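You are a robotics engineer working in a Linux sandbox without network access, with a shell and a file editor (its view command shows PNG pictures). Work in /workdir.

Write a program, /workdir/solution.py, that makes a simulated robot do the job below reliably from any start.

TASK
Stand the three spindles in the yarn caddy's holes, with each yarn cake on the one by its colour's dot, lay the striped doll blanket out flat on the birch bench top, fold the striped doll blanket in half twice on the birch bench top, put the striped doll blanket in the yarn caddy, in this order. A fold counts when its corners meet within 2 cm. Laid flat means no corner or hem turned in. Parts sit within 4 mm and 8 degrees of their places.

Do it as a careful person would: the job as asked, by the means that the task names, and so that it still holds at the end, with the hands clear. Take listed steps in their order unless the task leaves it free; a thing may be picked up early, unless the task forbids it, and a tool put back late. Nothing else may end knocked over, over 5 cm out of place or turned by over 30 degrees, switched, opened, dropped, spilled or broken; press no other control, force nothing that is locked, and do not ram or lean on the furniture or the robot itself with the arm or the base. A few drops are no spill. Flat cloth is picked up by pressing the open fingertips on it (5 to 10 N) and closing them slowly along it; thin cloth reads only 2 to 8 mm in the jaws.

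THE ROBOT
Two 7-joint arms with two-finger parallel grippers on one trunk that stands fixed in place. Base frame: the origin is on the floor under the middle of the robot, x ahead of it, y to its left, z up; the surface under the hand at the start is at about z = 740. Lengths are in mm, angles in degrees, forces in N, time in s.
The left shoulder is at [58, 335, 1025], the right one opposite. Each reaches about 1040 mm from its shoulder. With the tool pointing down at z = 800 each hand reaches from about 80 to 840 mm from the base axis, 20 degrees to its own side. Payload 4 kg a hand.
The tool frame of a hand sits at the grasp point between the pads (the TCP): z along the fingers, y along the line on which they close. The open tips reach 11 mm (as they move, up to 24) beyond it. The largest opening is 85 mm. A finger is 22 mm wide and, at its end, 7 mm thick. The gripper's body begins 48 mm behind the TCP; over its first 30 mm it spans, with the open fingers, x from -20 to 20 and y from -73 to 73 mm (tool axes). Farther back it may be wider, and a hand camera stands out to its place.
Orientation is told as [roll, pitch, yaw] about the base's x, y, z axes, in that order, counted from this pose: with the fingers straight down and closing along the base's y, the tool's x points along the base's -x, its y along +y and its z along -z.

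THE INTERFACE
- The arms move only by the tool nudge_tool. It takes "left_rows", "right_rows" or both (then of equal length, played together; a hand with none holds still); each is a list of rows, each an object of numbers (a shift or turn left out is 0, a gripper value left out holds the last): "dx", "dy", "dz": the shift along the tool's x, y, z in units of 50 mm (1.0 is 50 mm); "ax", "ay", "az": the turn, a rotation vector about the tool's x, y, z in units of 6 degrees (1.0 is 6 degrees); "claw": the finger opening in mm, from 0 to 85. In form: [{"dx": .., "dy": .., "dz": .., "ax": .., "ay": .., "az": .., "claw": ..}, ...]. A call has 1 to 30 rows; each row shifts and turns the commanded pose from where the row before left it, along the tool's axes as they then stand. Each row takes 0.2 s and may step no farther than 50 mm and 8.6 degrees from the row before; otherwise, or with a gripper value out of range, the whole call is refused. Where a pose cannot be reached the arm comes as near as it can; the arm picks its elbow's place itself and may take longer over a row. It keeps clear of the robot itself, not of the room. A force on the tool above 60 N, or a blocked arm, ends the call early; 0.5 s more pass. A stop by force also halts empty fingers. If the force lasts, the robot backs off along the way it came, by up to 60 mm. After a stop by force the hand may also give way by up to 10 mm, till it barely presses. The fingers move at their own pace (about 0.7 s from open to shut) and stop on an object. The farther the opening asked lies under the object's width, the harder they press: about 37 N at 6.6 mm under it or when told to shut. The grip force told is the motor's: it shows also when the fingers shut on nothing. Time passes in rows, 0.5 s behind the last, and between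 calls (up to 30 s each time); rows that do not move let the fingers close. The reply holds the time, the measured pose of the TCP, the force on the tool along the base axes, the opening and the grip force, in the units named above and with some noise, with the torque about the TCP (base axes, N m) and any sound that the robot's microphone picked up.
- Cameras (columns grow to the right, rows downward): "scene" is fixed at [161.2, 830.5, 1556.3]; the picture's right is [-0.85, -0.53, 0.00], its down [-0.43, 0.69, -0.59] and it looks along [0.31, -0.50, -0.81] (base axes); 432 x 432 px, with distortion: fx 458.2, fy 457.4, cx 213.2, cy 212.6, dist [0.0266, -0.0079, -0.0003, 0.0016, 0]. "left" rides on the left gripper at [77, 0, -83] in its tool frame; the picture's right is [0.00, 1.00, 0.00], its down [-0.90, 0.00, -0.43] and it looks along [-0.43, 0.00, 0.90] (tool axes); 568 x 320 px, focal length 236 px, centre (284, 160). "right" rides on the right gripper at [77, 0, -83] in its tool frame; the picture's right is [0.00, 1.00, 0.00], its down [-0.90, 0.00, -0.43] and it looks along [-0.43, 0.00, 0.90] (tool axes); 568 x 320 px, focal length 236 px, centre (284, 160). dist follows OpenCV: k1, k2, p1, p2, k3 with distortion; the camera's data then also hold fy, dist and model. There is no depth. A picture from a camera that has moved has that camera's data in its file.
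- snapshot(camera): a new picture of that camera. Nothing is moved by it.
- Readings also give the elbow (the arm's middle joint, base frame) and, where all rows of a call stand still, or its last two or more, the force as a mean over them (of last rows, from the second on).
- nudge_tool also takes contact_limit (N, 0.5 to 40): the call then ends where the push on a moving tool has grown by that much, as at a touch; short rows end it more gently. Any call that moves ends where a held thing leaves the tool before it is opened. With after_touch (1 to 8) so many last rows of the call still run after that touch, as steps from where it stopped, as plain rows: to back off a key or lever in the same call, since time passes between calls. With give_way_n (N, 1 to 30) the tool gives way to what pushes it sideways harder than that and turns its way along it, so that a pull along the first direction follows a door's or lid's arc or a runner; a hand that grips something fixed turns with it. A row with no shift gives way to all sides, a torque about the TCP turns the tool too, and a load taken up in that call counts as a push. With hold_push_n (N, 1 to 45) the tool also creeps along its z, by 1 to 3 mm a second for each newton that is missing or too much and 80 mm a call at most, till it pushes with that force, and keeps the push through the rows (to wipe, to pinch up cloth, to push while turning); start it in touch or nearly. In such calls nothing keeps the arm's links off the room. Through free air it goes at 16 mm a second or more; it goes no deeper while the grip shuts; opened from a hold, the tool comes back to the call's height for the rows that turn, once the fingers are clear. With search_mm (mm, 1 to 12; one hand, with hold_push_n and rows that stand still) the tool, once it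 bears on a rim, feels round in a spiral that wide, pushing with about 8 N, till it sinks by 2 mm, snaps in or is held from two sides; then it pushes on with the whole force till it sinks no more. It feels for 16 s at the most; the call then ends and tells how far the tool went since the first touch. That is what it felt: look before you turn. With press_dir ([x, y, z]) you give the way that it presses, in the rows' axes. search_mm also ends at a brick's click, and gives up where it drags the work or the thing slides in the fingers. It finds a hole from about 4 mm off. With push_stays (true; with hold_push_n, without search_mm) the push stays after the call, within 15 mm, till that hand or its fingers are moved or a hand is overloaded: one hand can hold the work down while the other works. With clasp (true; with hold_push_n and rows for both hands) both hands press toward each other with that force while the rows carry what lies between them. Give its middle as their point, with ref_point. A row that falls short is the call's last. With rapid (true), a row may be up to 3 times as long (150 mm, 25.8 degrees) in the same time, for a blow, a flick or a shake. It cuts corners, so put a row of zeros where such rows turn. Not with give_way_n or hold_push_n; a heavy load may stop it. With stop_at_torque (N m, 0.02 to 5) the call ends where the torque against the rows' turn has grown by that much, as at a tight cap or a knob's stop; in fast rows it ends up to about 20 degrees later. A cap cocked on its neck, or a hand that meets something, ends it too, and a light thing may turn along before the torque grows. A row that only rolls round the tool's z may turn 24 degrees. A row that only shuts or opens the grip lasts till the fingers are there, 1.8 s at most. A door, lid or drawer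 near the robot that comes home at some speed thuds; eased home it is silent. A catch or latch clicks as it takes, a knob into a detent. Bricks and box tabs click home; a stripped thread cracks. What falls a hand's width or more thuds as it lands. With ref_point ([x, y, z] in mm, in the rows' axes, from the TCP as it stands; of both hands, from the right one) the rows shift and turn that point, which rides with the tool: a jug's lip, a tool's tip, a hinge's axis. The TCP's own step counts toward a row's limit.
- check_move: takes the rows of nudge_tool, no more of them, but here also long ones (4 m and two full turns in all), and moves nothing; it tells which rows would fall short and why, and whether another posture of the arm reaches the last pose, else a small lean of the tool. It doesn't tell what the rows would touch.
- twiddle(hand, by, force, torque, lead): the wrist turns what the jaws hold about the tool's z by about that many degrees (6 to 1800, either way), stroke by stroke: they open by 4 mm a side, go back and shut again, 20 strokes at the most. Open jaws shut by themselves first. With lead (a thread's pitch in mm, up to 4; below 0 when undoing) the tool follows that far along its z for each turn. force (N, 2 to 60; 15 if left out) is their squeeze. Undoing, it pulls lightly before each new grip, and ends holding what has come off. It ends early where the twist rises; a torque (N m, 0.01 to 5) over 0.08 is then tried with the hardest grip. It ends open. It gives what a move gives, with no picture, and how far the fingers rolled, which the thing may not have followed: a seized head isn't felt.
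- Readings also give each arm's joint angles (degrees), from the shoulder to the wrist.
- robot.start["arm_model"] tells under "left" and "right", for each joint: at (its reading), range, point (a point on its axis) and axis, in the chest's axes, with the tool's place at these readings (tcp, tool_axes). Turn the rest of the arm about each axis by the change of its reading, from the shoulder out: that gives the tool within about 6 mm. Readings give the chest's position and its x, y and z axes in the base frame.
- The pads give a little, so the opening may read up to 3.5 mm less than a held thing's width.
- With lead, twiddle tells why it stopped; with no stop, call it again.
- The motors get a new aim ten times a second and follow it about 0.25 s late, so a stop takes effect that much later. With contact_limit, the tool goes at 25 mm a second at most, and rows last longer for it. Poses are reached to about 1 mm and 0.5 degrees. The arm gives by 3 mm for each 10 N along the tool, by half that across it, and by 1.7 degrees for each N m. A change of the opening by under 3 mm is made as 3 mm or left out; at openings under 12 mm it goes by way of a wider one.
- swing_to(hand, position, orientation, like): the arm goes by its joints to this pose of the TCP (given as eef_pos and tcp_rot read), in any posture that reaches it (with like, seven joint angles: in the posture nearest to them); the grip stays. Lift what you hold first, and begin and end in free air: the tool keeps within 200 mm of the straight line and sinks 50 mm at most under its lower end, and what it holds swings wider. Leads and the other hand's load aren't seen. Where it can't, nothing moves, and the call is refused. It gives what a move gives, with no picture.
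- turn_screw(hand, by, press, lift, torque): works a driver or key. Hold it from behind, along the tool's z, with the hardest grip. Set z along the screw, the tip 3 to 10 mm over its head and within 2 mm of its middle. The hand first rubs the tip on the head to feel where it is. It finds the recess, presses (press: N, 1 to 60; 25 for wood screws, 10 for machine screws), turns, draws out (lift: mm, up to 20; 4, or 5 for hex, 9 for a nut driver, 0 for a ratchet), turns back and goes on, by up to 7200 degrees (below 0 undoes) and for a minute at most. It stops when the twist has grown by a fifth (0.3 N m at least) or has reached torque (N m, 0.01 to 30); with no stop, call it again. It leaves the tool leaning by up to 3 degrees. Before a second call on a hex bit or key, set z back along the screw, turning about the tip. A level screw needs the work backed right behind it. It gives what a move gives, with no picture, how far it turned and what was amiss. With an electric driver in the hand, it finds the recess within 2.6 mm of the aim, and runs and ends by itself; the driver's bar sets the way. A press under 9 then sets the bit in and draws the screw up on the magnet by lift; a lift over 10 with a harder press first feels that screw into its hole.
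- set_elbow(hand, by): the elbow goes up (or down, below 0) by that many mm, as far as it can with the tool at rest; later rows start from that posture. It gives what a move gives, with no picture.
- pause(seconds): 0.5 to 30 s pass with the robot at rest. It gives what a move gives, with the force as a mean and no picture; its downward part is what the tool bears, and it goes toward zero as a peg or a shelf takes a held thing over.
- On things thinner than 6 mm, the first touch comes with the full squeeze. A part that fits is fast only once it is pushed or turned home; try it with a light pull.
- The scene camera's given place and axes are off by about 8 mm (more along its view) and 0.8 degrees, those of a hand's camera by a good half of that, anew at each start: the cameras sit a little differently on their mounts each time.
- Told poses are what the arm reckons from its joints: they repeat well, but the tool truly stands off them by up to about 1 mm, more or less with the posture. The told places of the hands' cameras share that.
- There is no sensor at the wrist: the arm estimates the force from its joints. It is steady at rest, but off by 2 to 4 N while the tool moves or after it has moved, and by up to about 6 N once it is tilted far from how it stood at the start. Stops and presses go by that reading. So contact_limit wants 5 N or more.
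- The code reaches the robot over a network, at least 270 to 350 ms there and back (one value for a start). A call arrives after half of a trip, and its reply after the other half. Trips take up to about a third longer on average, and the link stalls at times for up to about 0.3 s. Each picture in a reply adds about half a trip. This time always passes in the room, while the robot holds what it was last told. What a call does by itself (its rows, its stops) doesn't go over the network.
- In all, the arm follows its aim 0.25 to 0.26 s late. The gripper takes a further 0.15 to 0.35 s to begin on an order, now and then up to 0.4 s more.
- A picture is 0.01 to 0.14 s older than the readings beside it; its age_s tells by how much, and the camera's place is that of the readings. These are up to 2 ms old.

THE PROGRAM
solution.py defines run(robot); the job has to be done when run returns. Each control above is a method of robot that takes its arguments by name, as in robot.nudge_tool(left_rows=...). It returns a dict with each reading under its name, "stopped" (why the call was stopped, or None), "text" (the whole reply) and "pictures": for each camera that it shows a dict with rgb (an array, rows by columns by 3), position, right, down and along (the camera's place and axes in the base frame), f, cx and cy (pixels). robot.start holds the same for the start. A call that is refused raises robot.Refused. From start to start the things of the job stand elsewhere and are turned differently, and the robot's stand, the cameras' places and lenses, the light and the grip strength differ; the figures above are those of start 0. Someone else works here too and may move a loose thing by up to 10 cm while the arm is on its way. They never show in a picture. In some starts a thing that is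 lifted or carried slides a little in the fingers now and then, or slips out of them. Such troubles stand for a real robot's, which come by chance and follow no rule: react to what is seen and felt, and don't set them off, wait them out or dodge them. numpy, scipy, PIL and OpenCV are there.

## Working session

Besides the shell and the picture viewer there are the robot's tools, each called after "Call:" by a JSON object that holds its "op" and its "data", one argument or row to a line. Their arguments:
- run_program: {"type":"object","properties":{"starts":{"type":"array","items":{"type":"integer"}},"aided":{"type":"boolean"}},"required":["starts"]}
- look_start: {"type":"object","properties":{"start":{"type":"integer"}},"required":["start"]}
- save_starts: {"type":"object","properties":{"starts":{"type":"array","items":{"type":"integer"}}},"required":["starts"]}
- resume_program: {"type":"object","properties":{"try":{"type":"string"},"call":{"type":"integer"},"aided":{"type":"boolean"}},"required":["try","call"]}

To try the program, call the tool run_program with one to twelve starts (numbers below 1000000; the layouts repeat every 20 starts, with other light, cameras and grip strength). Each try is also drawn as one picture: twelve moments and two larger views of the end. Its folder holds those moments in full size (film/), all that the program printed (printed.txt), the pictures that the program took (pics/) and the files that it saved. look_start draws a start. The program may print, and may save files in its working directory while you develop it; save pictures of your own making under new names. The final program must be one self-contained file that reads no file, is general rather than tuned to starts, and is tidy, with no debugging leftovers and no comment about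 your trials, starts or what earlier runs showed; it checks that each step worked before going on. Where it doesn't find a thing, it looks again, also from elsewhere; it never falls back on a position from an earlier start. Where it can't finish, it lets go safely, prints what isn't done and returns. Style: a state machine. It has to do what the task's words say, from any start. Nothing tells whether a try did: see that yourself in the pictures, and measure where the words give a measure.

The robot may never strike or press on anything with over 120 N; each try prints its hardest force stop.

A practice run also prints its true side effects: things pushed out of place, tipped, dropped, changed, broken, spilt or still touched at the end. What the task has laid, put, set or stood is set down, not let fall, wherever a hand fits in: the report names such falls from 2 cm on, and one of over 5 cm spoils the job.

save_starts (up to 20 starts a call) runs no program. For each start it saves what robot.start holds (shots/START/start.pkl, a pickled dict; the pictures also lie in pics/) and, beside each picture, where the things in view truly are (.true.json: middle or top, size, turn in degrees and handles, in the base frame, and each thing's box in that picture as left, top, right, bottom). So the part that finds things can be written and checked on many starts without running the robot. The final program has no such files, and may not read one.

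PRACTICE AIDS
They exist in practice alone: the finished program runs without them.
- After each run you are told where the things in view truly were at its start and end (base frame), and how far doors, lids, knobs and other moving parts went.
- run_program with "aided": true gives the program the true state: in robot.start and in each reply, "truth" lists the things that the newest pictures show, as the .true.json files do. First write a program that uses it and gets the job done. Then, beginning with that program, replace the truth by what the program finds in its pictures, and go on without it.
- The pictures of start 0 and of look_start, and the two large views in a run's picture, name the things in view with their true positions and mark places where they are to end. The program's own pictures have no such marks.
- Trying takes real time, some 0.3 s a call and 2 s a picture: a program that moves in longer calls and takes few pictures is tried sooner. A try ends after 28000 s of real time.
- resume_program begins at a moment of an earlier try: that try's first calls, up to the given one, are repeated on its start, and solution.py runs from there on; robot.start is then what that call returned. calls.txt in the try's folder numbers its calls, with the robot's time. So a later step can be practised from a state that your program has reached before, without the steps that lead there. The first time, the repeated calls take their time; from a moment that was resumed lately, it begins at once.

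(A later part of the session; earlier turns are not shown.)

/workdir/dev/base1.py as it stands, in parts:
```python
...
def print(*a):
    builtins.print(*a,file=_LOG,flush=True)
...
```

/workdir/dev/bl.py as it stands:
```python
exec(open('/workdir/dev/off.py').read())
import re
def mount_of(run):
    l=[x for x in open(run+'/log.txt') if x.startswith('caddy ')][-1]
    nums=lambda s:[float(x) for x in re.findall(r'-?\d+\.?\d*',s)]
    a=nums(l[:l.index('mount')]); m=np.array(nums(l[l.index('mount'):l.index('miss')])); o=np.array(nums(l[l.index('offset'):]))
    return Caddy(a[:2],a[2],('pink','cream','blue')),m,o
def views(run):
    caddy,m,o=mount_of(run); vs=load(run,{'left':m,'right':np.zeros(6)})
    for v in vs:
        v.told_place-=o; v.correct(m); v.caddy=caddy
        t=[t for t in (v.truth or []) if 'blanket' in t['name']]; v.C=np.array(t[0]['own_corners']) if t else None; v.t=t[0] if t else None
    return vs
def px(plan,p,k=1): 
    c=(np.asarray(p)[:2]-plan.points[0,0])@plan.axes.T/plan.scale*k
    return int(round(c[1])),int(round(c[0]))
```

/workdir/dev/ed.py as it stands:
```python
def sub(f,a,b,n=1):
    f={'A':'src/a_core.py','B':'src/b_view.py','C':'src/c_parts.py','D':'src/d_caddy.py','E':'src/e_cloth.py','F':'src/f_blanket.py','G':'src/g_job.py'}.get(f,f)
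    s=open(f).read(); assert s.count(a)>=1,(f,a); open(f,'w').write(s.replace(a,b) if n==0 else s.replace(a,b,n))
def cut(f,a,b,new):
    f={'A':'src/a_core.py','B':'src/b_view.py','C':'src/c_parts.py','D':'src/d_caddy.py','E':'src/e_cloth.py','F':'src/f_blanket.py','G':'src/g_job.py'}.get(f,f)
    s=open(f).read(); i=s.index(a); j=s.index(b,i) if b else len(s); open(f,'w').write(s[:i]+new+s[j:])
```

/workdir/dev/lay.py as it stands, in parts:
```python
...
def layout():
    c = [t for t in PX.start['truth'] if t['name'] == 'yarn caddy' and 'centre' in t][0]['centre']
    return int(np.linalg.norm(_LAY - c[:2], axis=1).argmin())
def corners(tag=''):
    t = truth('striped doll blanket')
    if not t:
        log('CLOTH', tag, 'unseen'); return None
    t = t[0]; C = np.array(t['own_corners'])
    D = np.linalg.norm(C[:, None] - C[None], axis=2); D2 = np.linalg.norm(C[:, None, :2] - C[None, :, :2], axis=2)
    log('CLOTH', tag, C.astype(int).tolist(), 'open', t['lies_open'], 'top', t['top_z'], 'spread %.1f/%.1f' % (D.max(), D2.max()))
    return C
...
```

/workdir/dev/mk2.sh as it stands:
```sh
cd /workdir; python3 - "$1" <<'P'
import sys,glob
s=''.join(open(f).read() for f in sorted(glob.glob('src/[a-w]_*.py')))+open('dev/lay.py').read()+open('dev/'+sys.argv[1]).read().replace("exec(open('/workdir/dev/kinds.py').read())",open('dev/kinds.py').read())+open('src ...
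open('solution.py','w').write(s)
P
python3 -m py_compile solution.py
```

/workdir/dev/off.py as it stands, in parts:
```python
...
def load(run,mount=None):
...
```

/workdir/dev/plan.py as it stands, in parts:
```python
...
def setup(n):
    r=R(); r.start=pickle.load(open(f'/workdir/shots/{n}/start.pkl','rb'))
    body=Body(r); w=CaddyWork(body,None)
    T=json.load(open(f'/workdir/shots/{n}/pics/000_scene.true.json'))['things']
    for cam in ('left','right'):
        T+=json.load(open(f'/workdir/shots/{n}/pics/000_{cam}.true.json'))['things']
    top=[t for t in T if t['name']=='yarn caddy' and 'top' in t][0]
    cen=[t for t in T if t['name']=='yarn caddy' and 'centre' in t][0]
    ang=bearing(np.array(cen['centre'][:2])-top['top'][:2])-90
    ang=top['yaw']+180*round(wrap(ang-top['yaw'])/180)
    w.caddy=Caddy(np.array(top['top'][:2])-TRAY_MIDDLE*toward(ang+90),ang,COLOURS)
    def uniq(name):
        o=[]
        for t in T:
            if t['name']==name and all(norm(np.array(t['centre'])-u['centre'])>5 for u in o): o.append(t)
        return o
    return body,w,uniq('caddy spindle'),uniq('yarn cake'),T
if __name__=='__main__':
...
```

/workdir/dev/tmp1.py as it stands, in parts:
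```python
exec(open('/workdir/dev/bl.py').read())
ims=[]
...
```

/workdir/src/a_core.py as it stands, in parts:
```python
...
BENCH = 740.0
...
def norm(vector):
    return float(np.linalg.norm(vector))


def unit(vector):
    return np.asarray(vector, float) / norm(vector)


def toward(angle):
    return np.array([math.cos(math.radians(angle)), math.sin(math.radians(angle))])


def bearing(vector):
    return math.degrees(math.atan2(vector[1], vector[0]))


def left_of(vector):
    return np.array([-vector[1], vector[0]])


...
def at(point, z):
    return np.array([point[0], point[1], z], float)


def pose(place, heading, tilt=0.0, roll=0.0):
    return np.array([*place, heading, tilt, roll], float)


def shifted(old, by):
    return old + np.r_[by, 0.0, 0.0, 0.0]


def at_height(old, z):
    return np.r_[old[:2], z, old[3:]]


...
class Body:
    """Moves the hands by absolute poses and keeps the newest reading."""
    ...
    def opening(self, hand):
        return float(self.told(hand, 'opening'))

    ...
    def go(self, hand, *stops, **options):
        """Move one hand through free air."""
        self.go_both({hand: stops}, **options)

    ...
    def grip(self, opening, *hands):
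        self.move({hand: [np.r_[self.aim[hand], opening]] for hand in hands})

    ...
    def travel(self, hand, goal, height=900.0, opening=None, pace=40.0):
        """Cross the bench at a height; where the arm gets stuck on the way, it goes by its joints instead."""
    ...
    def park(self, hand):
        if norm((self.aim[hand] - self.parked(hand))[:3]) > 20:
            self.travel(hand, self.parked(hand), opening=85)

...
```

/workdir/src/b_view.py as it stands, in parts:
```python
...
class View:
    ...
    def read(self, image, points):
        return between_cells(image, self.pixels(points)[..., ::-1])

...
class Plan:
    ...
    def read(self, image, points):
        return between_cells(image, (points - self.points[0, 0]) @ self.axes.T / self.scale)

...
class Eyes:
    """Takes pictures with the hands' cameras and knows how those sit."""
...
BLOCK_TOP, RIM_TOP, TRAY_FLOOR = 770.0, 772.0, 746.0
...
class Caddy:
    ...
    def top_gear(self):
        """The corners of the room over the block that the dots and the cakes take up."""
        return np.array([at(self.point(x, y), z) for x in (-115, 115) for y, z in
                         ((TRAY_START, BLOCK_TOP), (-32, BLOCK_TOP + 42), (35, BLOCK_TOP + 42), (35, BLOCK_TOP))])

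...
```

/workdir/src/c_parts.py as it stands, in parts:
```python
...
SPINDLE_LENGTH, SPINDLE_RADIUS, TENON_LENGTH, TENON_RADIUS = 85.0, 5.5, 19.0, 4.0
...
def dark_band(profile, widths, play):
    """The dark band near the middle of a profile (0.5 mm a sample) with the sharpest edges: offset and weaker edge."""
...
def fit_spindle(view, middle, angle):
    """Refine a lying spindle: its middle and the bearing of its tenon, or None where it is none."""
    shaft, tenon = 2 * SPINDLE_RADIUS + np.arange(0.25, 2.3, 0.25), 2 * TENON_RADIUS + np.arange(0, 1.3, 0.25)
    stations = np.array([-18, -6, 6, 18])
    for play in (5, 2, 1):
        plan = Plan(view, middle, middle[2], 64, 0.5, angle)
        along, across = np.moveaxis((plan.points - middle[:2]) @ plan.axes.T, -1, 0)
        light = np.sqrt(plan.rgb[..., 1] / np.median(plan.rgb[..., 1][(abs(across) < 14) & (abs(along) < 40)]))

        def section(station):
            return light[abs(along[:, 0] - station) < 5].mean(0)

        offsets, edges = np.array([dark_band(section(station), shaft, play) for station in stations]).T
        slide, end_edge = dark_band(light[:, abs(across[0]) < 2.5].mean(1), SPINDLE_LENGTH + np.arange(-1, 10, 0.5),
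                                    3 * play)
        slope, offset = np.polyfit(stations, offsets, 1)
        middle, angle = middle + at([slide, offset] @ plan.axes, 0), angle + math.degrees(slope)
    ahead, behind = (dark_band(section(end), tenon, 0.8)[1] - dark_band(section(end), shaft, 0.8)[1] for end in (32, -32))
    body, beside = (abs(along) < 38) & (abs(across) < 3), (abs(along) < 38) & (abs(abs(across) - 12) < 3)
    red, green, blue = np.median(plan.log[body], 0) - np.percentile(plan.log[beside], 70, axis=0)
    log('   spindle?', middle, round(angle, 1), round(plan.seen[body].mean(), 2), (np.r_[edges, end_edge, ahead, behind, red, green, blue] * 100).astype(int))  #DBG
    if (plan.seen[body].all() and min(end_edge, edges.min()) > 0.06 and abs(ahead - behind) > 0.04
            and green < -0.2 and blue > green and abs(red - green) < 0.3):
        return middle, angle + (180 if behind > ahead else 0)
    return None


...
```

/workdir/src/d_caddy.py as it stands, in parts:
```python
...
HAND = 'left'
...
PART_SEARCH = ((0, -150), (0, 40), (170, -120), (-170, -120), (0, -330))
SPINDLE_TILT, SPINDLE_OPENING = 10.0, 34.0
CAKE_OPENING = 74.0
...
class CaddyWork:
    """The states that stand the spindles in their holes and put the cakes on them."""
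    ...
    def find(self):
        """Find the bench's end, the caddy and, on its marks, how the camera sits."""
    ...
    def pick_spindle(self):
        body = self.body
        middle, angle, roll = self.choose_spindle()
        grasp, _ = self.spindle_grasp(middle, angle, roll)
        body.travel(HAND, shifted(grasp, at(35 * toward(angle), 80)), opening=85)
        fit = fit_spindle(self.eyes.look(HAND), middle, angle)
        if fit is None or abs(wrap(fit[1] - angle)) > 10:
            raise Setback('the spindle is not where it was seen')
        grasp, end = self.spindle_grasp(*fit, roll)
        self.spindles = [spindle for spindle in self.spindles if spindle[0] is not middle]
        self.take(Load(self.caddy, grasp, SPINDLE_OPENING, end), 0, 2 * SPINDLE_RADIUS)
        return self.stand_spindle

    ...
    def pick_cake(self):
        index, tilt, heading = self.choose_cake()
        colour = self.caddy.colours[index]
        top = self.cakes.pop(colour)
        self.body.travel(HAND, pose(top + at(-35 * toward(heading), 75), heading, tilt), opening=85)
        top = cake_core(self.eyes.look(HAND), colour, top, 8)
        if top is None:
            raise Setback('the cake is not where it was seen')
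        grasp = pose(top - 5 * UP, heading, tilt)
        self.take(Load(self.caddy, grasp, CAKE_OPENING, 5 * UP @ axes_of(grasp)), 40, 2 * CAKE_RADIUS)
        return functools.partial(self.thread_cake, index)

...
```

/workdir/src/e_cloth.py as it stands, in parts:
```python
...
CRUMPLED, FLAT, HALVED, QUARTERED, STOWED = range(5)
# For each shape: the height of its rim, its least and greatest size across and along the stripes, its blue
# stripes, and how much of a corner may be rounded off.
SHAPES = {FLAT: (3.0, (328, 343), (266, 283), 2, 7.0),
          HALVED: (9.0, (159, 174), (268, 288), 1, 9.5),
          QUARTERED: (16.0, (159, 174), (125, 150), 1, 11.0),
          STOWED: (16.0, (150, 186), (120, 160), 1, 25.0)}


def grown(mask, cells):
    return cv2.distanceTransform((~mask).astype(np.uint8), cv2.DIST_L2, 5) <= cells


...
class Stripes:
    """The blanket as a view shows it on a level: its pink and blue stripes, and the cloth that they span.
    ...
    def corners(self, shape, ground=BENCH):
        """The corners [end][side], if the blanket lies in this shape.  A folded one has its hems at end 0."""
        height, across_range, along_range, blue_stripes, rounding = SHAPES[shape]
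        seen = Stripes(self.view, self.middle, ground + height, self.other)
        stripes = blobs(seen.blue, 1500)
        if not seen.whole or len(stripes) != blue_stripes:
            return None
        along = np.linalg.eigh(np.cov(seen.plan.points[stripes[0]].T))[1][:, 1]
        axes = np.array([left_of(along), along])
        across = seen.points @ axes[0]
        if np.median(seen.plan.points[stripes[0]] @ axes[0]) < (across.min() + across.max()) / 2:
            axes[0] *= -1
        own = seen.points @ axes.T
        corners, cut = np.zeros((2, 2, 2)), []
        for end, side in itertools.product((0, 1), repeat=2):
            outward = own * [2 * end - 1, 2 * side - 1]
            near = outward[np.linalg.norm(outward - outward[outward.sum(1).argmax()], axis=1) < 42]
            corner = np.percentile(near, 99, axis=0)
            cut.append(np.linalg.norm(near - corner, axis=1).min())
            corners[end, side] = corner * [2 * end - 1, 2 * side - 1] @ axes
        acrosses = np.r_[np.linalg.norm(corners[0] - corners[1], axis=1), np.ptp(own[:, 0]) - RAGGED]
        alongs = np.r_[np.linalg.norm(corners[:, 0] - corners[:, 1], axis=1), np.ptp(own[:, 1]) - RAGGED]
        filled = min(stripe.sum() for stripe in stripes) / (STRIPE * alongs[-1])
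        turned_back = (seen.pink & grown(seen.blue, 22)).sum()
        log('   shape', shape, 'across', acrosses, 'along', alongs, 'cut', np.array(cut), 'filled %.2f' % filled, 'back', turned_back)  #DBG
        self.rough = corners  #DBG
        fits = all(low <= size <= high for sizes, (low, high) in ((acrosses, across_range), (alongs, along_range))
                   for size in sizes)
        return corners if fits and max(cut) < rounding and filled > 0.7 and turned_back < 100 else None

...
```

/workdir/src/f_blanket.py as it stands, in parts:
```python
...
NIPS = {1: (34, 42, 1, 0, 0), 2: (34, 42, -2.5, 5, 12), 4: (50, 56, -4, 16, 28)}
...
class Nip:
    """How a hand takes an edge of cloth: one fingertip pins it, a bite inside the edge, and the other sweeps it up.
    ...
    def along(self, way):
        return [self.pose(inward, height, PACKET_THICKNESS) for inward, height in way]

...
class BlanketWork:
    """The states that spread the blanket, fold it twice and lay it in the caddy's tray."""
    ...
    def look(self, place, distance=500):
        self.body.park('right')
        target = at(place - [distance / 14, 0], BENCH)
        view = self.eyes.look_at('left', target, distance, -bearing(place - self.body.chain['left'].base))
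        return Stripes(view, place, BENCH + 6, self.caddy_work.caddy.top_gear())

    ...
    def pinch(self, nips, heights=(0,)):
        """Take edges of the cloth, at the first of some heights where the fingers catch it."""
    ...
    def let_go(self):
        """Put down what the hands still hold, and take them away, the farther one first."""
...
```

View /workdir/tmp/m.png

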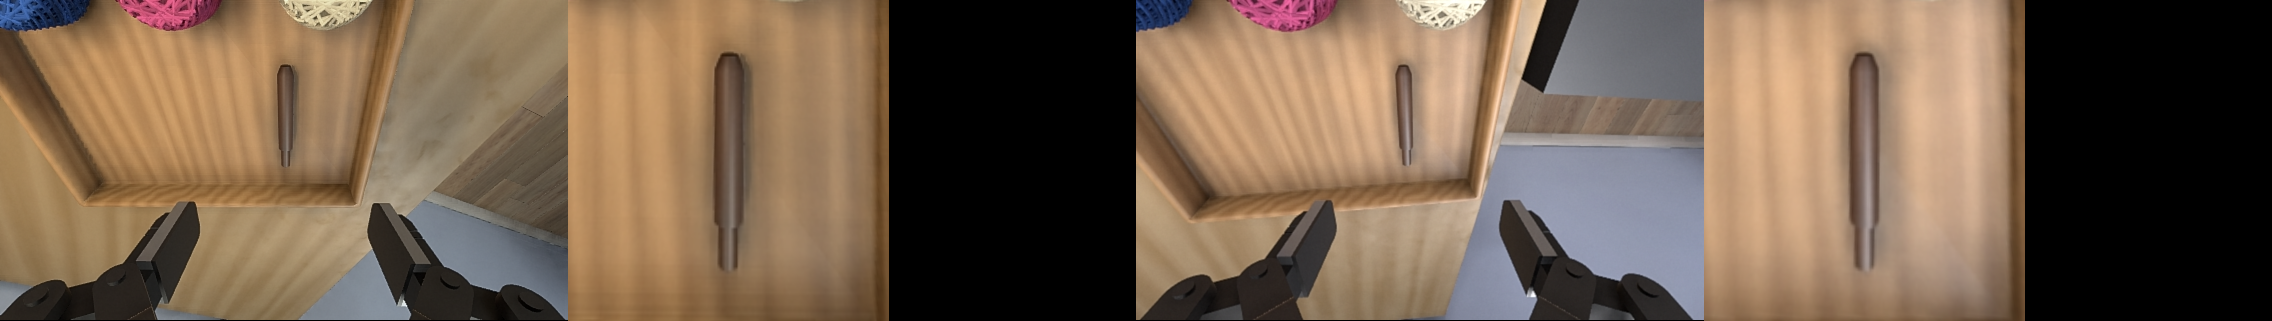

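```bash
cd /workdir; cat > dev/sf.py <<'P'
exec(open('/workdir/dev/bl.py').read())
src=open('/workdir/src/c_parts.py').read()
old="light[:, abs(across[0]) < 2.5].mean(1)"
V={'now':old,'p20':"np.percentile(light[:, abs(across[0]) < 4], 20, axis=1)",
   'red':"np.sqrt(plan.rgb[..., 0] / np.median(plan.rgb[..., 0][(abs(across) < 14) & (abs(along) < 40)]))[:, abs(across[0]) < 3].mean(1)",
   'redp':"np.percentile(np.sqrt(plan.rgb[..., 0] / np.median(plan.rgb[..., 0][(abs(across) < 14) & (abs(along) < 40)]))[:, abs(across[0]) < 4], 25, axis=1)"}
cases=[]
for d in sys.argv[1:]:
    L=open(d+'/log.txt').read(); vs={v.n:v for v in views(d)}
    for m in re.finditer(r'STATE pick_spindle.*?#(\d+) snap left\n\s+spindle\? \[(.*?)\] (\S+)',L,re.S):
        v=vs[int(m.group(1))]; mid=np.array(m.group(2).split(),float)
        T=[np.array(t['centre']) for t in v.truth if t['name']=='caddy spindle' and 'centre' in t]
        cases.append((d,v,mid,float(m.group(3)),min(T,key=lambda t:norm(t-mid))))
for k,e in V.items():
    exec(src.replace(old,e)); E=[];O=[];bad=0
    def log(*a): E.append(a[-1][:7])
    for d,v,mid,a,t in cases:
        f=fit_spindle(v,mid+at(2*toward(a)+toward(a+90),0),a+2)
        if f is None: bad+=1
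        else: O.append((f[0]-t)[:2]@toward(f[1]))
    E=np.array(E); print(k,len(cases),'bad',bad,'end',np.percentile(E[:,4],[0,5,25,50]),'side',np.percentile(E[:,:4].min(1),[0,5,50]),'dir',np.percentile(abs(E[:,5]-E[:,6]),[0,5,50]),'along err %.2f sd %.2f'%(np.mean(O),np.std(O)),np.min(O).round(1),np.max(O).round(1))
P
python3 dev/sf.py runs/054_* runs/052_* runs/047_*
```

```text
now 122 bad 18 end [ 0.  0. 12. 18.] side [ 0. 15. 24.] dir [ 2. 31. 53.] along err 0.52 sd 0.69 -1.2 2.9
p20 122 bad 8 end [ 0.   0.1 19.  22. ] side [ 0. 15. 24.] dir [ 2.  31.  52.5] along err 0.39 sd 0.72 -1.2 2.7
red 122 bad 8 end [ 0.   0.2 13.  16.5] side [ 0. 15. 24.] dir [ 2.  31.  52.5] along err 0.41 sd 0.70 -1.2 2.9
redp 122 bad 8 end [ 0.  0. 16. 18.] side [ 0.  15.1 24. ] dir [ 2. 31. 53.] along err 0.42 sd 0.73 -1.3 2.8
```

```bash
cd /workdir; python3 - <<'P'
exec(open('dev/ed.py').read())
sub('C',"""        slide, end_edge = dark_band(light[:, abs(across[0]) < 2.5].mean(1), SPINDLE_LENGTH + np.arange(-1, 10, 0.5),
                                    3 * play)
""","""        beside_gloss = np.percentile(light[:, abs(across[0]) < 4], 20, axis=1)
        slide, end_edge = dark_band(beside_gloss, SPINDLE_LENGTH + np.arange(-1, 10, 0.5), 3 * play)
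""")
s=open('dev/sf.py').read()
s=s[:s.index('for k,e in V')]+'''
for d,v,mid,a,t in cases:
    last=[]
    def log(*a): last.append(a)
    f=fit_spindle(v,mid+at(2*toward(a)+toward(a+90),0),a+2)
    if f is None: print(d,v.n,mid,a,t,last[-1][1:])
'''
open('dev/sf2.py','w').write(s)
P
python3 dev/sf2.py runs/054_* runs/052_* runs/047_*
```

```text
runs/047_start229 17 [397.9 498.2 751.5] 95.5 [398. 497. 752.] (array([398. , 508.6, 751.5]), 95.9, np.float64(1.0), array([ 30,  31,  29,  14,   0,  -3, -27, -43, -44, -32]))
runs/047_start229 37 [338.  493.2 751.5] 95.4 [339. 492. 752.] (array([338.1, 503.7, 751.5]), 94.8, np.float64(1.0), array([ 28,  31,  31,  22,   0,  15, -19, -59, -57, -39]))
runs/047_start229 99 [278.1 487.8 751.5] 94.9 [279. 487. 752.] (array([277.9, 498.2, 751.5]), 95.1, np.float64(1.0), array([ 26,  25,  26,  20,   0,  11, -17, -46, -42, -27]))
runs/047_start229 104 [277.9 488.3 751.5] 95.1 [279. 487. 752.] (array([277.8, 498.8, 751.5]), 94.8, np.float64(1.0), array([ 24,  26,  26,  20,   0,  13, -19, -44, -41, -27]))
runs/047_start229 122 [278.3 487.9 751.5] 95.1 [279. 487. 752.] (array([277.9, 498.3, 751.5]), 95.1, np.float64(1.0), array([ 25,  24,  26,  22,   0,  16, -19, -43, -40, -28]))
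runs/047_start229 145 [277.9 487.8 751.5] 94.8 [278. 487. 752.] (array([277.5, 498.2, 751.5]), 94.4, np.float64(1.0), array([ 26,  26,  27,  21,   0,  15, -18, -44, -41, -28]))
runs/047_start229 164 [277.9 488.  751.5] 94.6 [278. 487. 752.] (array([277.7, 498.4, 751.5]), 94.5, np.float64(1.0), array([ 24,  26,  27,  21,   0,  11, -20, -44, -41, -27]))
runs/047_start229 457 [300.1 583.3 751.5] 82.8 [302. 595. 763.] (array([299. , 587.3, 751.5]), 77.6, np.float64(1.0), array([  0,   0,  19,  24,   1,  -1,   1, -27, -35, -33]))
```

```bash
cd /workdir; python3 - <<'P'
exec(open('dev/ed.py').read())
sub('D',"""        body.travel(HAND, shifted(grasp, at(35 * toward(angle), 80)), opening=85)
""","""        ahead, above = CLOSE_LOOKS[self.setbacks % 3]
        body.travel(HAND, shifted(grasp, at(ahead * toward(angle), above)), opening=85)
""")
sub('D',"""        self.body.travel(HAND, pose(top + at(-35 * toward(heading), 75), heading, tilt), opening=85)
""","""        ahead, above = CLOSE_LOOKS[self.setbacks % 3]
        self.body.travel(HAND, pose(top + at(-ahead * toward(heading), above - 5), heading, tilt), opening=85)
""")
sub('D',"""SPINDLE_TILT, SPINDLE_OPENING""","""CLOSE_LOOKS = ((35, 80), (15, 100), (55, 100))
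SPINDLE_TILT, SPINDLE_OPENING""")
P
cat dev/fv.py | head -30; for s in 349 355; do echo == $s; grep -E '^STATE (spread|fold)|^CLOTH  \[|shape [23]|hold|pinch |SETBACK|trail' runs/054_start$s/log.txt | uniq | sed 's/np.float64//g; s/array//g; s/ spread [0-9./]*$//' | cut -c1-150 | head -32; done
```

```text
exec(open('/workdir/dev/bl.py').read())
# usage: fv.py STATE run[:k]...  views after the k-th time of a state
ims=[]
for a in sys.argv[2:]:
    r,*k=a.split(':'); k=int(k[0]) if k else 0
    run='/workdir/runs/'+r; vs={v.n:v for v in views(run)}; st=None; got=[]
    for l in open(run+'/log.txt'):
        m=re.match(r'   #(\d+) snap',l)
        if m: last=int(m.group(1))
        if l.startswith('STATE') and 'survey' not in l: st=l.split()[1]
        if l.startswith('survey') and st==sys.argv[1]: got.append((last,[float(x) for x in re.findall(r'-?\d+\.?\d*',l[:l.index(']')])])); st=None
    n,c=got[k]; v=vs[n]
    p=Plan(v,np.array(c),752,175,1.0); im=p.rgb.astype(np.uint8).copy()
    for j,q in enumerate(v.C): cv2.circle(im,px(p,v.on_level(v.pixels(q),752)),2,(0,255,0) if j<2 else (0,0,0),-1)
    im=im[::-1,::-1].copy(); cv2.putText(im,a[9:]+' #%d'%n,(3,12),0,.45,(255,255,255)); ims.append(im)
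tile(ims,cols=4)
== 349
SETBACK the spindle is not where it was seen
CLOTH  [[412, -48, 743], [412, 60, 743], [352, 36, 758], [327, -156, 743]] open 0.26 top 812.0
STATE spread
   hold [('left', ([328.1,   6.5]), 56), ('right', ([ 316.9, -144.4]), -57)] 159
   pinch 0 [('left', 5.2), ('right', 4.8)]
CLOTH  [[345, -108, 743], [341, 170, 746], [677, 174, 743], [677, -102, 743]] open 0.99 top 749.0
STATE fold_once
   trail 1
   pinch 0 [('left', 4.8), ('right', 5.2)]
CLOTH  [[344, -106, 743], [345, 172, 746], [345, 163, 755], [355, -113, 754]] open 0.51 top 756.0
   shape 2 across [169.  170.1 175.6] along [284.3 281.5 282. ] cut [9.6 1.8 2.7 2.6] filled 0.94 back 0
STATE spread
   hold [('left', ([344. , 129.3]), 88), ('right', ([343.8, -69.5]), 270)] 199
   pinch 18 [('left', 0.0), ('right', 0.0)]
   pinch 14 [('left', 0.0), ('right', 0.0)]
   pinch 11 [('left', 1.6), ('right', 1.6)]
   pinch 8 [('left', 4.8), ('right', 0.0)]
   pinch 5.5 [('right', 0.0)]
   pinch 3 [('right', 5.2)]
CLOTH  [[681, -86, 754], [436, -7, 749], [677, 184, 743], [672, -91, 743]] open 0.55 top 775.0
STATE spread
   hold [('right', ([673.8, -50.8]), -68), ('left', ([678.5, 143.5]), 90)] 195
   pinch 18 [('right', 2.3), ('left', 0.0)]
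   pinch 14 [('left', 0.0)]
   pinch 11 [('left', 0.0)]
   pinch 8 [('left', 0.0)]
   pinch 5.5 [('left', 2.0)]
   pinch 3 [('left', 4.8)]
CLOTH  [[659, -75, 743], [422, -17, 746], [644, 197, 743], [552, 134, 742]] open 0.44 top 776.0
STATE spread
   hold [('right', ([655.5, -74. ]), 48)] 0
   pinch 18 [('right', 0.0)]
== 355
CLOTH  [[412, 1, 743], [412, 110, 743], [352, 86, 758], [327, -106, 743]] open 0.26 top 812.0
STATE spread
   hold [('left', ([329.5,  51.2]), 56), ('right', ([318.5, -98.8]), -55)] 157
   pinch 0 [('left', 5.9), ('right', 3.8)]
CLOTH  [[349, -72, 743], [360, 206, 746], [691, 181, 743], [678, -90, 743]] open 0.99 top 750.0
STATE fold_once
   trail 1
   pinch 0 [('left', 5.2), ('right', 3.5)]
CLOTH  [[348, -72, 743], [361, 206, 746], [367, 198, 752], [359, -78, 756]] open 0.52 top 756.0
   shape 2 across [167.5 166.7 167.1] along [280.4 277.2 279.1] cut [9.1 2.  1.5 1.8] filled 0.82 back 0
STATE fold_twice
   trail 1
   pinch 0 [('left', 8.0)]
CLOTH  [[347, -72, 743], [353, -73, 757], [359, -86, 753], [357, -78, 748]] open 0.27 top 779.0
   shape 3 across [173.  168.2 169.4] along [146.8 134.1 143. ] cut [11.8  2.2  3.5  3.6] filled 0.79 back 0
   shape 2 across [174.8 171.1 172. ] along [148.9 136.6 145.9] cut [11.6  2.7  3.8  3.6] filled 0.80 back 0
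STATE spread
   hold [('right', ([523.6, -81.2]), 44)] 0
   pinch 18 [('right', 4.5)]
CLOTH  [[440, -21, 743], [322, 104, 744], [325, 88, 750], [433, -54, 762]] open 0.4 top 788.0
STATE spread
   hold [('right', ([443. , 208.5]), 1)] 0
   pinch 18 [('right', 2.4)]
SETBACK a move ended early: stopped in row 18 (right hand): the held thing left the tool; the commanded pose is now the measured one
CLOTH  [[440, -25, 743], [338, 57, 746], [340, 44, 743], [434, -57, 762]] open 0.31 top 777.0
STATE spread
   hold [('right', ([340. ,  59.5]), -76)] 0
   pinch 18 [('right', 0.0)]
   pinch 14 [('right', 0.0)]
   pinch 11 [('right', 0.0)]
   pinch 8 [('right', 2.4)]
CLOTH  [[430, -54, 756], [429, 205, 761], [371, -91, 743], [491, -80, 742]] open 0.39 top 772.0
```

```bash
cd /workdir; python3 - <<'P'
exec(open('dev/ed.py').read())
sub('E',"""            corner = np.percentile(near, 99, axis=0)
            cut.append(np.linalg.norm(near - corner, axis=1).min())
            corners[end, side] = corner * [2 * end - 1, 2 * side - 1] @ axes
""","""            corners[end, side] = np.percentile(near, 99, axis=0) * [2 * end - 1, 2 * side - 1] @ axes
            gaps.append(norm(near[(near @ toward(25)).argmax()] - near[(near @ toward(65)).argmax()]))
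""")
sub('E',"corners, cut = np.zeros((2, 2, 2)), []","corners, gaps = np.zeros((2, 2, 2)), []")
sub('E',"np.array(cut)","np.array(gaps)")
sub('E',"max(cut) < rounding","max(gaps) < widest_gap")
sub('E',"blue_stripes, rounding = SHAPES","blue_stripes, widest_gap = SHAPES")
P
cat > dev/sg.py <<'P'
exec(open('/workdir/dev/bl.py').read())
out=[]
for d in sys.argv[1:]:
    try: vs={v.n:v for v in views(d)}
    except Exception: continue
    st=None
    for l in open(d+'/log.txt'):
        m=re.match(r'   #(\d+) snap',l)
        if m: last=int(m.group(1))
        if l.startswith('STATE') and 'survey' not in l: st=l.split()[1]
        if l.startswith('survey') and st in('spread','fold_once','fold_twice','stow'):
            v=vs[last]; c=np.array([float(x) for x in re.findall(r'-?\d+\.?\d*',l[:l.index(']')])]); shape={'spread':1,'fold_once':2,'fold_twice':3,'stow':4}[st]; st=None
            if v.C is None or (shape==1 and v.t['lies_open']<0.93): continue
            rows=[]
            def log(*a): rows.append(a)
            s=Stripes(v,c,BENCH+6,v.caddy.top_gear()); s.corners(shape,TRAY_FLOOR if shape==4 else BENCH)
            if not rows: continue
            a=rows[-1]; D=np.linalg.norm(v.C[:,None,:2]-v.C[None,:,:2],axis=2)
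            true=v.t['lies_open'] if shape==1 else np.sort(D,axis=1)[:,1].max() if shape==2 else D.max()
            out.append((shape,d[5:],last,true,a[3],a[5],a[7],float(a[8].split()[1]),a[10]))
pickle.dump(out,open('/workdir/tmp/sg.pkl','wb'))
P
python3 dev/sg.py runs/054_* runs/053_* runs/052_* runs/051_* runs/050_* runs/049_* runs/048_* runs/047_*; cat > dev/sg2.py <<'P'
import pickle,numpy as np,sys
np.set_printoptions(precision=0,suppress=True,linewidth=200)
R=pickle.load(open('/workdir/tmp/sg.pkl','rb'))
for sh,lim in ((1,None),(2,15),(3,17),(4,20)):
    r=[x for x in R if x[0]==sh]; good=[x for x in r if (x[3]>=0.99 if sh==1 else x[3]<=lim)]; bad=[x for x in r if x not in good] if 0 else [x for x in r if not any(x is g for g in good)]
    A=np.array([np.r_[x[4],x[5],x[6]] for x in good]); print('shape',sh,len(good),'good; across3 along3 gaps4 at 0,5,50,95,100%'); print(np.percentile(A,[0,5,50,95,100],axis=0))
    for x in sorted(bad,key=lambda x:x[3])[:22]: print('    ',x[1][:3]+x[1][9:],'%.2f'%x[3] if sh==1 else '%.0f'%x[3],x[4],x[5],x[6],x[7],x[8])
P
python3 dev/sg2.py
```

```text
shape 1 158 good; across3 along3 gaps4 at 0,5,50,95,100%
[[326. 317. 330. 263. 268. 270.   0.   0.   0.   0.]
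 [331. 333. 333. 267. 272. 273.   1.   0.   1.   0.]
 [336. 337. 336. 272. 277. 277.   3.   3.   3.   3.]
 [339. 340. 339. 277. 279. 282.   6.   6.   5.   5.]
 [341. 342. 340. 280. 281. 290.   6.  47.   6.  43.]]
     050263 0.93 [335. 332. 333.] [231. 270. 271.] [3. 1. 3. 2.] 0.63 0
     050267 0.93 [336. 256. 334.] [272. 275. 275.] [1. 1. 0. 1.] 0.77 0
     049228 0.93 [334. 332. 333.] [237. 268. 266.] [3. 1. 0. 2.] 0.65 0
     047222 0.93 [338. 294. 338.] [271. 279. 303.] [ 5. 16.  4.  5.] 0.59 0
     047231 0.93 [332. 339. 339.] [236. 269. 268.] [2. 6. 5. 1.] 0.74 0
     047225 0.94 [334. 308. 331.] [264. 267. 274.] [1. 1. 3. 1.] 0.77 0
     054351 0.95 [335. 333. 335.] [247. 265. 269.] [2. 3. 3. 1.] 0.74 0
     051293 0.95 [335. 311. 333.] [269. 274. 272.] [3. 3. 3. 3.] 0.82 0
     047222 0.95 [339. 258. 336.] [274. 275. 273.] [1. 1. 0. 3.] 0.77 0
     047227 0.95 [331. 322. 332.] [269. 270. 278.] [1. 4. 4. 4.] 0.81 0
     047228 0.95 [334. 333. 333.] [245. 268. 269.] [0. 1. 5. 3.] 0.68 0
     052302 0.96 [336. 338. 336.] [249. 275. 272.] [3. 1. 0. 3.] 0.84 0
     050261 0.96 [326. 322. 322.] [277. 283. 279.] [4. 4. 6. 7.] 0.84 0
     049225 0.96 [334. 334. 336.] [251. 263. 265.] [2. 7. 3. 4.] 0.79 0
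     048242 0.96 [334. 314. 332.] [273. 271. 273.] [3. 1. 2. 3.] 0.8 0
     048247 0.96 [334. 333. 331.] [250. 274. 276.] [3. 1. 2. 1.] 0.76 0
     047222 0.96 [335. 341. 338.] [224. 278. 275.] [ 3. 28.  3.  1.] 0.77 0
     053320 0.97 [319. 327. 325.] [274. 287. 284.] [4. 5. 7. 3.] 0.79 0
     052312 0.97 [310. 338. 336.] [276. 271. 275.] [4. 4. 4. 2.] 0.69 0
     052315 0.97 [334. 337. 337.] [247. 269. 267.] [4. 3. 3. 4.] 0.85 0
     047222 0.97 [323. 319. 321.] [275. 281. 278.] [5. 1. 4. 3.] 0.81 0
     047222 0.97 [324. 322. 322.] [273. 283. 279.] [3. 2. 2. 6.] 0.81 0
shape 2 117 good; across3 along3 gaps4 at 0,5,50,95,100%
[[162. 164. 162. 271. 273. 272.   0.   0.   0.   0.]
 [163. 165. 164. 275. 276. 275.   1.   1.   0.   1.]
 [165. 168. 167. 280. 279. 279.   4.   4.   4.   3.]
 [169. 171. 172. 285. 281. 283.  15.  13.   6.   6.]
 [171. 174. 175. 288. 282. 286.  18.  17.   8.   7.]]
     049246 16 [170. 170. 170.] [276. 278. 277.] [ 4. 14.  1.  1.] 0.82 0
     047223 16 [168. 168. 168.] [281. 278. 281.] [ 4. 19.  3.  4.] 0.87 0
     050277 16 [167. 170. 170.] [276. 278. 276.] [4. 1. 4. 0.] 0.84 0
     054355 17 [172. 166. 176.] [283. 282. 286.] [21.  4.  0.  6.] 0.81 0
     053331 17 [125. 165. 174.] [282. 281. 280.] [21.  4.  0.  3.] 0.84 0
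     050273 18 [167. 170. 169.] [282. 279. 279.] [13.  3.  1.  1.] 0.86 0
     047230 18 [167. 170. 171.] [284. 278. 283.] [ 1. 19.  3.  3.] 0.79 0
     053331 19 [129. 167. 176.] [279. 280. 278.] [2. 0. 1. 4.] 0.83 0
     047230 19 [166. 168. 171.] [284. 279. 285.] [ 3. 18.  4.  3.] 0.79 0
     047230 21 [165. 170. 167.] [286. 278. 284.] [ 1. 22.  1.  1.] 0.79 3
     049243 21 [164. 170. 168.] [281. 278. 280.] [ 5. 21.  3.  2.] 0.8 0
     053321 22 [171. 173. 174.] [286. 283. 285.] [ 1. 22.  6.  4.] 0.83 0
     048244 24 [173. 173. 170.] [276. 278. 274.] [4. 3. 4. 4.] 0.86 0
     048246 26 [172. 178. 175.] [279. 279. 278.] [4. 1. 1. 5.] 0.83 58
     047230 27 [168. 173. 171.] [283. 279. 283.] [ 1. 27.  3.  2.] 0.8 0
     048246 27 [173. 176. 174.] [277. 277. 275.] [3. 3. 4. 4.] 0.84 21
     048246 51 [155. 154. 157.] [279. 282. 280.] [1. 3. 4. 1.] 0.81 4866
     048244 56 [154. 153. 157.] [278. 280. 280.] [3. 1. 2. 3.] 0.79 4398
     048243 63 [155. 151. 164.] [278. 284. 284.] [ 3.  1. 35.  1.] 0.76 5539
     047225 68 [166. 155. 164.] [278. 280. 281.] [1. 4. 3. 3.] 0.73 4907
     047228 76 [164. 164. 165.] [277. 278. 284.] [4. 1. 3. 3.] 0.71 4795
     047222 81 [165. 167. 170.] [274. 278. 281.] [3. 4. 5. 9.] 0.73 5364
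shape 3 61 good; across3 along3 gaps4 at 0,5,50,95,100%
[[163. 164. 163. 138. 129. 135.   0.   0.   1.   1.]
 [164. 165. 164. 140. 132. 137.   1.   0.   2.   3.]
 [168. 168. 167. 143. 134. 141.   6.   3.   4.   6.]
 [173. 171. 171. 146. 137. 144.  17.   6.  14.   9.]
 [173. 172. 174. 147. 139. 146.  19.  11.  17.  10.]]
     050267 17 [171. 171. 175.] [144. 133. 143.] [18.  0.  9.  6.] 0.81 0
     052305 17 [170. 166. 169.] [144. 133. 142.] [10.  1.  3.  6.] 0.78 0
     048241 17 [169. 168. 169.] [139. 132. 137.] [12.  3. 11.  4.] 0.84 0
     050260 18 [168. 171. 170.] [146. 135. 143.] [15.  4.  3.  4.] 0.83 38
     050264 18 [170. 171. 171.] [147. 134. 145.] [18.  2.  4.  9.] 0.8 2
     054355 18 [173. 168. 169.] [146. 134. 144.] [20.  2.  7.  7.] 0.78 0
     050266 19 [166. 170. 167.] [144. 137. 142.] [13.  3.  4.  4.] 0.87 0
     047223 20 [169. 167. 166.] [144. 130. 142.] [ 3. 13.  2.  4.] 0.86 5
     047220 20 [164. 168. 166.] [152. 136. 150.] [5. 1. 3. 4.] 0.76 0
     048243 21 [172. 167. 170.] [140. 138. 145.] [ 4.  7. 17.  8.] 0.78 0
     047222 22 [162. 164. 163.] [141. 137. 144.] [5. 5. 4. 6.] 0.68 0
     048244 24 [172. 127. 175.] [142. 139. 143.] [ 1. 21.  4.  3.] 0.82 7
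     048253 34 [163. 167. 164.] [142. 132. 139.] [5. 4. 3. 6.] 0.82 0
     047227 39 [165. 167. 166.] [140. 132. 139.] [3. 4. 4. 5.] 0.85 0
     053325 45 [167. 170. 168.] [140. 136. 137.] [4. 5. 9. 7.] 0.88 0
     047228 78 [162. 168. 165.] [137. 132. 139.] [4. 3. 6. 6.] 0.71 0
     047222 82 [162. 166. 164.] [137. 134. 135.] [3. 5. 2. 4.] 0.73 0
     047225 93 [168. 169. 167.] [134. 135. 137.] [ 3.  3. 15.  8.] 0.73 0
     047222 196 [267. 212. 265.] [162.  60. 203.] [41. 34.  5.  6.] 0.29 977
     047222 204 [275. 223. 272.] [165.  53. 201.] [44. 38. 16.  5.] 0.29 807
shape 4 18 good; across3 along3 gaps4 at 0,5,50,95,100%
[[152. 162. 159. 129. 127. 132.   0.   0.   0.   2.]
 [156. 163. 162. 130. 129. 133.   2.   2.   0.   3.]
 [164. 167. 166. 134. 134. 137.   6.   5.   4.   7.]
 [171. 171. 170. 139. 138. 143.  16.  17.   9.  12.]
 [172. 172. 170. 143. 138. 144.  16.  18.   9.  16.]]
     052318 20 [161. 172. 169.] [135. 136. 137.] [14.  7.  5. 11.] 0.92 0
     047227 20 [167. 155. 165.] [133. 131. 138.] [ 3. 13. 10.  4.] 0.82 0
     054358 21 [166. 169. 167.] [146. 137. 150.] [15.  6.  4.  8.] 0.81 0
     052312 23 [172. 163. 170.] [136. 132. 136.] [2. 2. 7. 3.] 0.94 15
     052314 24 [172. 167. 170.] [135. 137. 138.] [ 2. 20.  3.  2.] 0.78 2
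     047223 27 [163. 166. 167.] [132. 131. 139.] [ 6.  9.  2. 11.] 0.86 0
     054343 27 [159. 169. 166.] [141. 137. 147.] [26.  7.  3. 11.] 0.81 0
     052310 29 [167. 161. 167.] [136. 130. 136.] [ 2. 27.  9.  4.] 0.87 0
     054351 30 [165. 168. 166.] [143. 137. 151.] [13.  6.  4.  6.] 0.83 0
     054359 32 [163. 167. 164.] [145. 136. 149.] [8. 7. 4. 9.] 0.94 0
     047228 44 [162. 165. 162.] [139. 133. 137.] [3. 4. 5. 6.] 0.68 0
     054344 134 [165. 163. 171.] [189. 129. 187.] [12.  5.  0.  5.] 0.65 0
     054346 142 [167. 155. 173.] [195. 131. 194.] [28.  7.  8. 47.] 0.68 3
```

```bash
cd /workdir; python3 - <<'P'
exec(open('dev/ed.py').read())
cut('E',"# For each shape:","\n\ndef grown","""# For each shape: the height of its rim, its least and greatest size across and along the stripes, its blue
# stripes, and how far apart the tips of its outline may lie at a corner.
SHAPES = {FLAT: (3.0, (328, 343), (266, 283), 2, 14.0),
          HALVED: (9.0, (159, 176.5), (268, 289), 1, 21.0),
          QUARTERED: (16.0, (159, 176.5), (125, 150), 1, 21.5),
          STOWED: (16.0, (150, 186), (120, 160), 1, 40.0)}
""")
P
python3 dev/fv.py fold_twice 053_start325 047_start227 048_start253 054_start355; grep -E 'CLOTH  \[' runs/053_start325/log.txt | cut -c1-100 | uniq | tail -4;  grep -A12 'STATE fold_twice' runs/053_start325/log.txt | cut -c1-110
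```

```text
CLOTH  [[677, -93, 746], [442, -4, 746], [664, 160, 766], [553, -17, 754]] open 0.42 top 778.0 sprea
CLOTH  [[658, -111, 743], [663, 157, 743], [326, 171, 743], [321, -107, 743]] open 0.99 top 745.0 sp
CLOTH  [[326, -116, 751], [321, 161, 752], [329, 171, 743], [325, -108, 743]] open 0.52 top 755.0 sp
CLOTH  [[326, -113, 751], [368, -97, 753], [339, -104, 782], [324, -105, 743]] open 0.26 top 782.0 s
STATE fold_twice
   trail 1
   #124 nudge l [393.7 154.5 864.2   0.1  -0.1  -5.8] F [-0.5  1.5  1. ] o 41.5 0 q [  8  24 -20 117   4  38 -
   #125 snap left
   moved? 25664 26345 0
   #126 nudge l [394.2 154.3 789.    0.1  -0.1  -5.7] F [1.8 1.3 2.3] o 41.5 0 q [ 12  34 -15 121   8  24 -32]
   #127 nudge l [393.8 154.6 764.8  -0.    0.1  -5.9] F [-0.6  3.1  9.3] o 42.8 2 q [ 13  37 -14 122   9  19 -
   #128 nudge l [394.6 140.4 767.   -0.    0.5 -11.8] F [-1.2  4.5 11.5] o 7.9 20 q [  6  38 -21 123   7  16 -
   #129 nudge l [394.6 140.4 766.9  -0.1   0.5 -11.8] F [-1.9  4.5 13.2] o 7.9 19 q [  6  38 -21 123   7  16 -
   pinch 0 [('left', 7.9)]
   #130 nudge l [397.7 -71.3 789.1   0.1   0.2   0.4] F [-1.   1.6 -0.2] o 6.5 16 q [ 44  46 -10  88  10  46 -
   #131 nudge l [398.  -71.  788.6   0.2   0.1   0.4] F [ 0.   2.  -0.5] o 59.5 0 q [ 44  46 -10  88  10  46 -
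   #132 nudge l [397.5 -71.3 869.4   0.1   0.3   0.2] F [-0.3  0.3  0.2] o 59.5 0 q [ 44  39 -11  85   8  57 -
```

View /workdir/tmp/m.png

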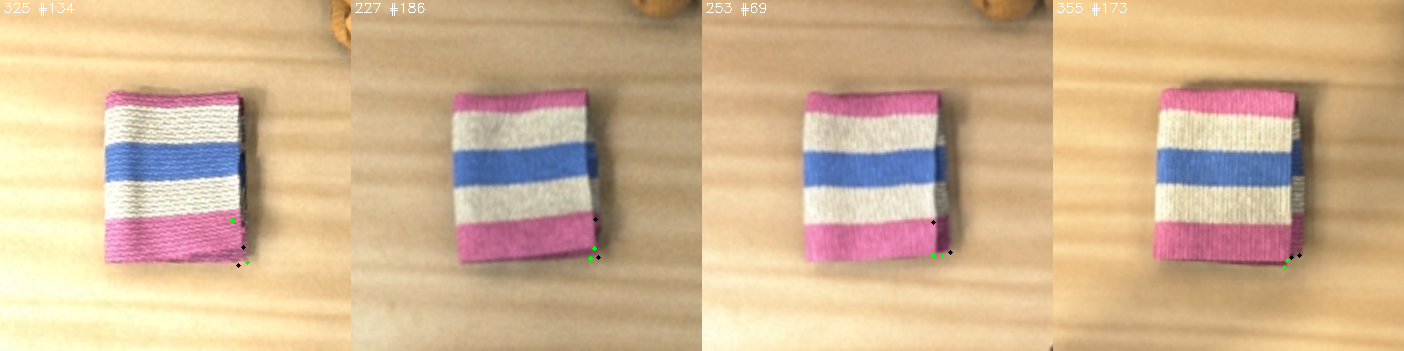

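```bash
cd /workdir; cat > dev/r7.py <<'P'
STARTS = [0, 1, 2, 3, 4, 5, 6, 7, 8, 11, 13, 17]
exec(open('/workdir/dev/kinds.py').read())
_once = BlanketWork.fold_once
def fold_once(self):
    C = corners('flat'); o = np.argsort(C[:, 0]); n, f = (p[np.argsort(C[p, 1])] for p in (o[:2], o[2:])); self.order = [n[0], f[0], f[1], n[1]]
    return _once(self)
BlanketWork.fold_once = fold_once
def run(robot):
    body = Body(robot); eyes = Eyes(body); work = CaddyWork(body, eyes); bw = BlanketWork(body, eyes, work)
    first = STARTS.index(layout()) + ROT
    body.park('right'); work.find()
    state = bw.survey; n = 0
    while state != bw.stow and n < 14:
        log('STATE', state.__name__); n += 1
        try: state = state()
        except Setback as e:
            log('SETBACK', e); state = bw.let_go
    if state != bw.stow: return
    order = bw.order; c = bw.corners; place = None
    for j in range(REPEATS):
        kind = list(KINDS)[(first + j * STEP) % len(KINDS)]; K = dict(BASE, **KINDS[kind]); log('KIND', kind); NIPS[4] = K['grip']
        inward = unit(c[1].sum(0) - c[0].sum(0)); corner = min(c[0], key=lambda corner: corner @ left_of(inward)); lat = left_of(inward)
        if place is None: place = corner + [10, 10], inward
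        def rel(tag, corner, inward, look=True):
            if look: eyes.look('left')
            C = corners(tag)
            if C is None: return 0
            R = np.c_[(C[order, :2] - corner) @ np.array([left_of(inward), inward]).T, C[order, 2] - 740]
            D2 = np.linalg.norm(R[:, None, :2] - R[None, :, :2], axis=2).max()
            log('REL', kind, j, tag, R.round().astype(int).tolist(), '%.0f' % D2, body.opening('left')); return D2
        if rel('before', corner, inward, False) > 30: break
        try:
            def nip(corner, inward): return Nip('left', corner + K['lat'] * left_of(inward), -toward(bearing(inward) + K['angle']), 1, 4, 0)
            take, put = nip(corner, inward), nip(*place)
            bw.shape = CRUMPLED; bw.pinch([take]); log('OPEN', body.opening('left'))
            b = take.bite
            body.go('left', *take.along([(b + 5, 45), (109, 135), (204, 235)]), pace=25)
            way = put.along([(179, 220), (166, 168), (b + 24, 65), *[(b + x, z) for x, z in K['end']]])
            body.go('left', at_height(way[0], 1060) + [0, 150, 0, 45, 0, 0], at_height(way[0], 1060), way[0], pace=25)
            body.go('left', *way[1:], pace=25); bw.way_down = {}; log('HELD', body.opening('left'))
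            body.grip(K['open'], 'left')
            body.go('left', *[np.r_[stop, K['opens']] for stop in put.along(K['leave'])], pace=25)
        except Setback as e:
            log('SETBACK', e); bw.let_go()
        bw.stripes = bw.look(bw.place); bw.stripes.rough = None; bw.stripes.corners(QUARTERED); rel('after', *place, False)
        c = bw.stripes.rough
        if c is None: break
        bw.place = c.mean((0, 1))
P
cat > dev/kinds.py <<'P'
ROT, REPEATS, STEP = 0, 5, 0
BASE = dict(lat=3, angle=42, grip=(58, 64, -4, 16, 28), end=((-26, 26), (-11, 4)), open=40, leave=((9, 29), (9, 110)), opens=50)
KINDS = dict(B58={},
             B66=dict(grip=(66, 72, -4, 16, 28)),
             B60F=dict(grip=(60, 64, -4, 12, 18)))
P
cat > dev/rl.py <<'P'
import sys,re,json,os,numpy as np
out=[]
for d in sys.argv[1:]:
    s=''; o=h='?'
    for l in open(d+'/log.txt'):
        if l.startswith('OPEN'): o=l.split()[1]
        if l.startswith('HELD'): h=l.split()[1]
        m=re.match(r'REL (\S+) (\d) (\w+) (\[\[.*\]\]) (\d+) ([\d.]+)',l)
        if not m: continue
        kind,j,tag=m.group(1),int(m.group(2)),m.group(3); R=np.array(json.loads(m.group(4)))
        mid=R[1:3,:2].mean(0).round().astype(int); R[:,:2]-=mid
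        f=lambda k:'(%d %d %d)'%tuple(R[k])
        if tag=='before' and j==0: s='%s %s D%s %s%s'%(kind,d[14:],m.group(5),f(0),f(3))
        if tag=='after': s+=' | o%s D%s %s%s'%(o,m.group(5),f(0),f(3))+(' @%d,%d'%tuple(mid) if j==0 else '')
    if s: out.append(s)
print('\n'.join(sorted(out)))
P
sh dev/mk2.sh r7.py
```

```text
(no output)
```

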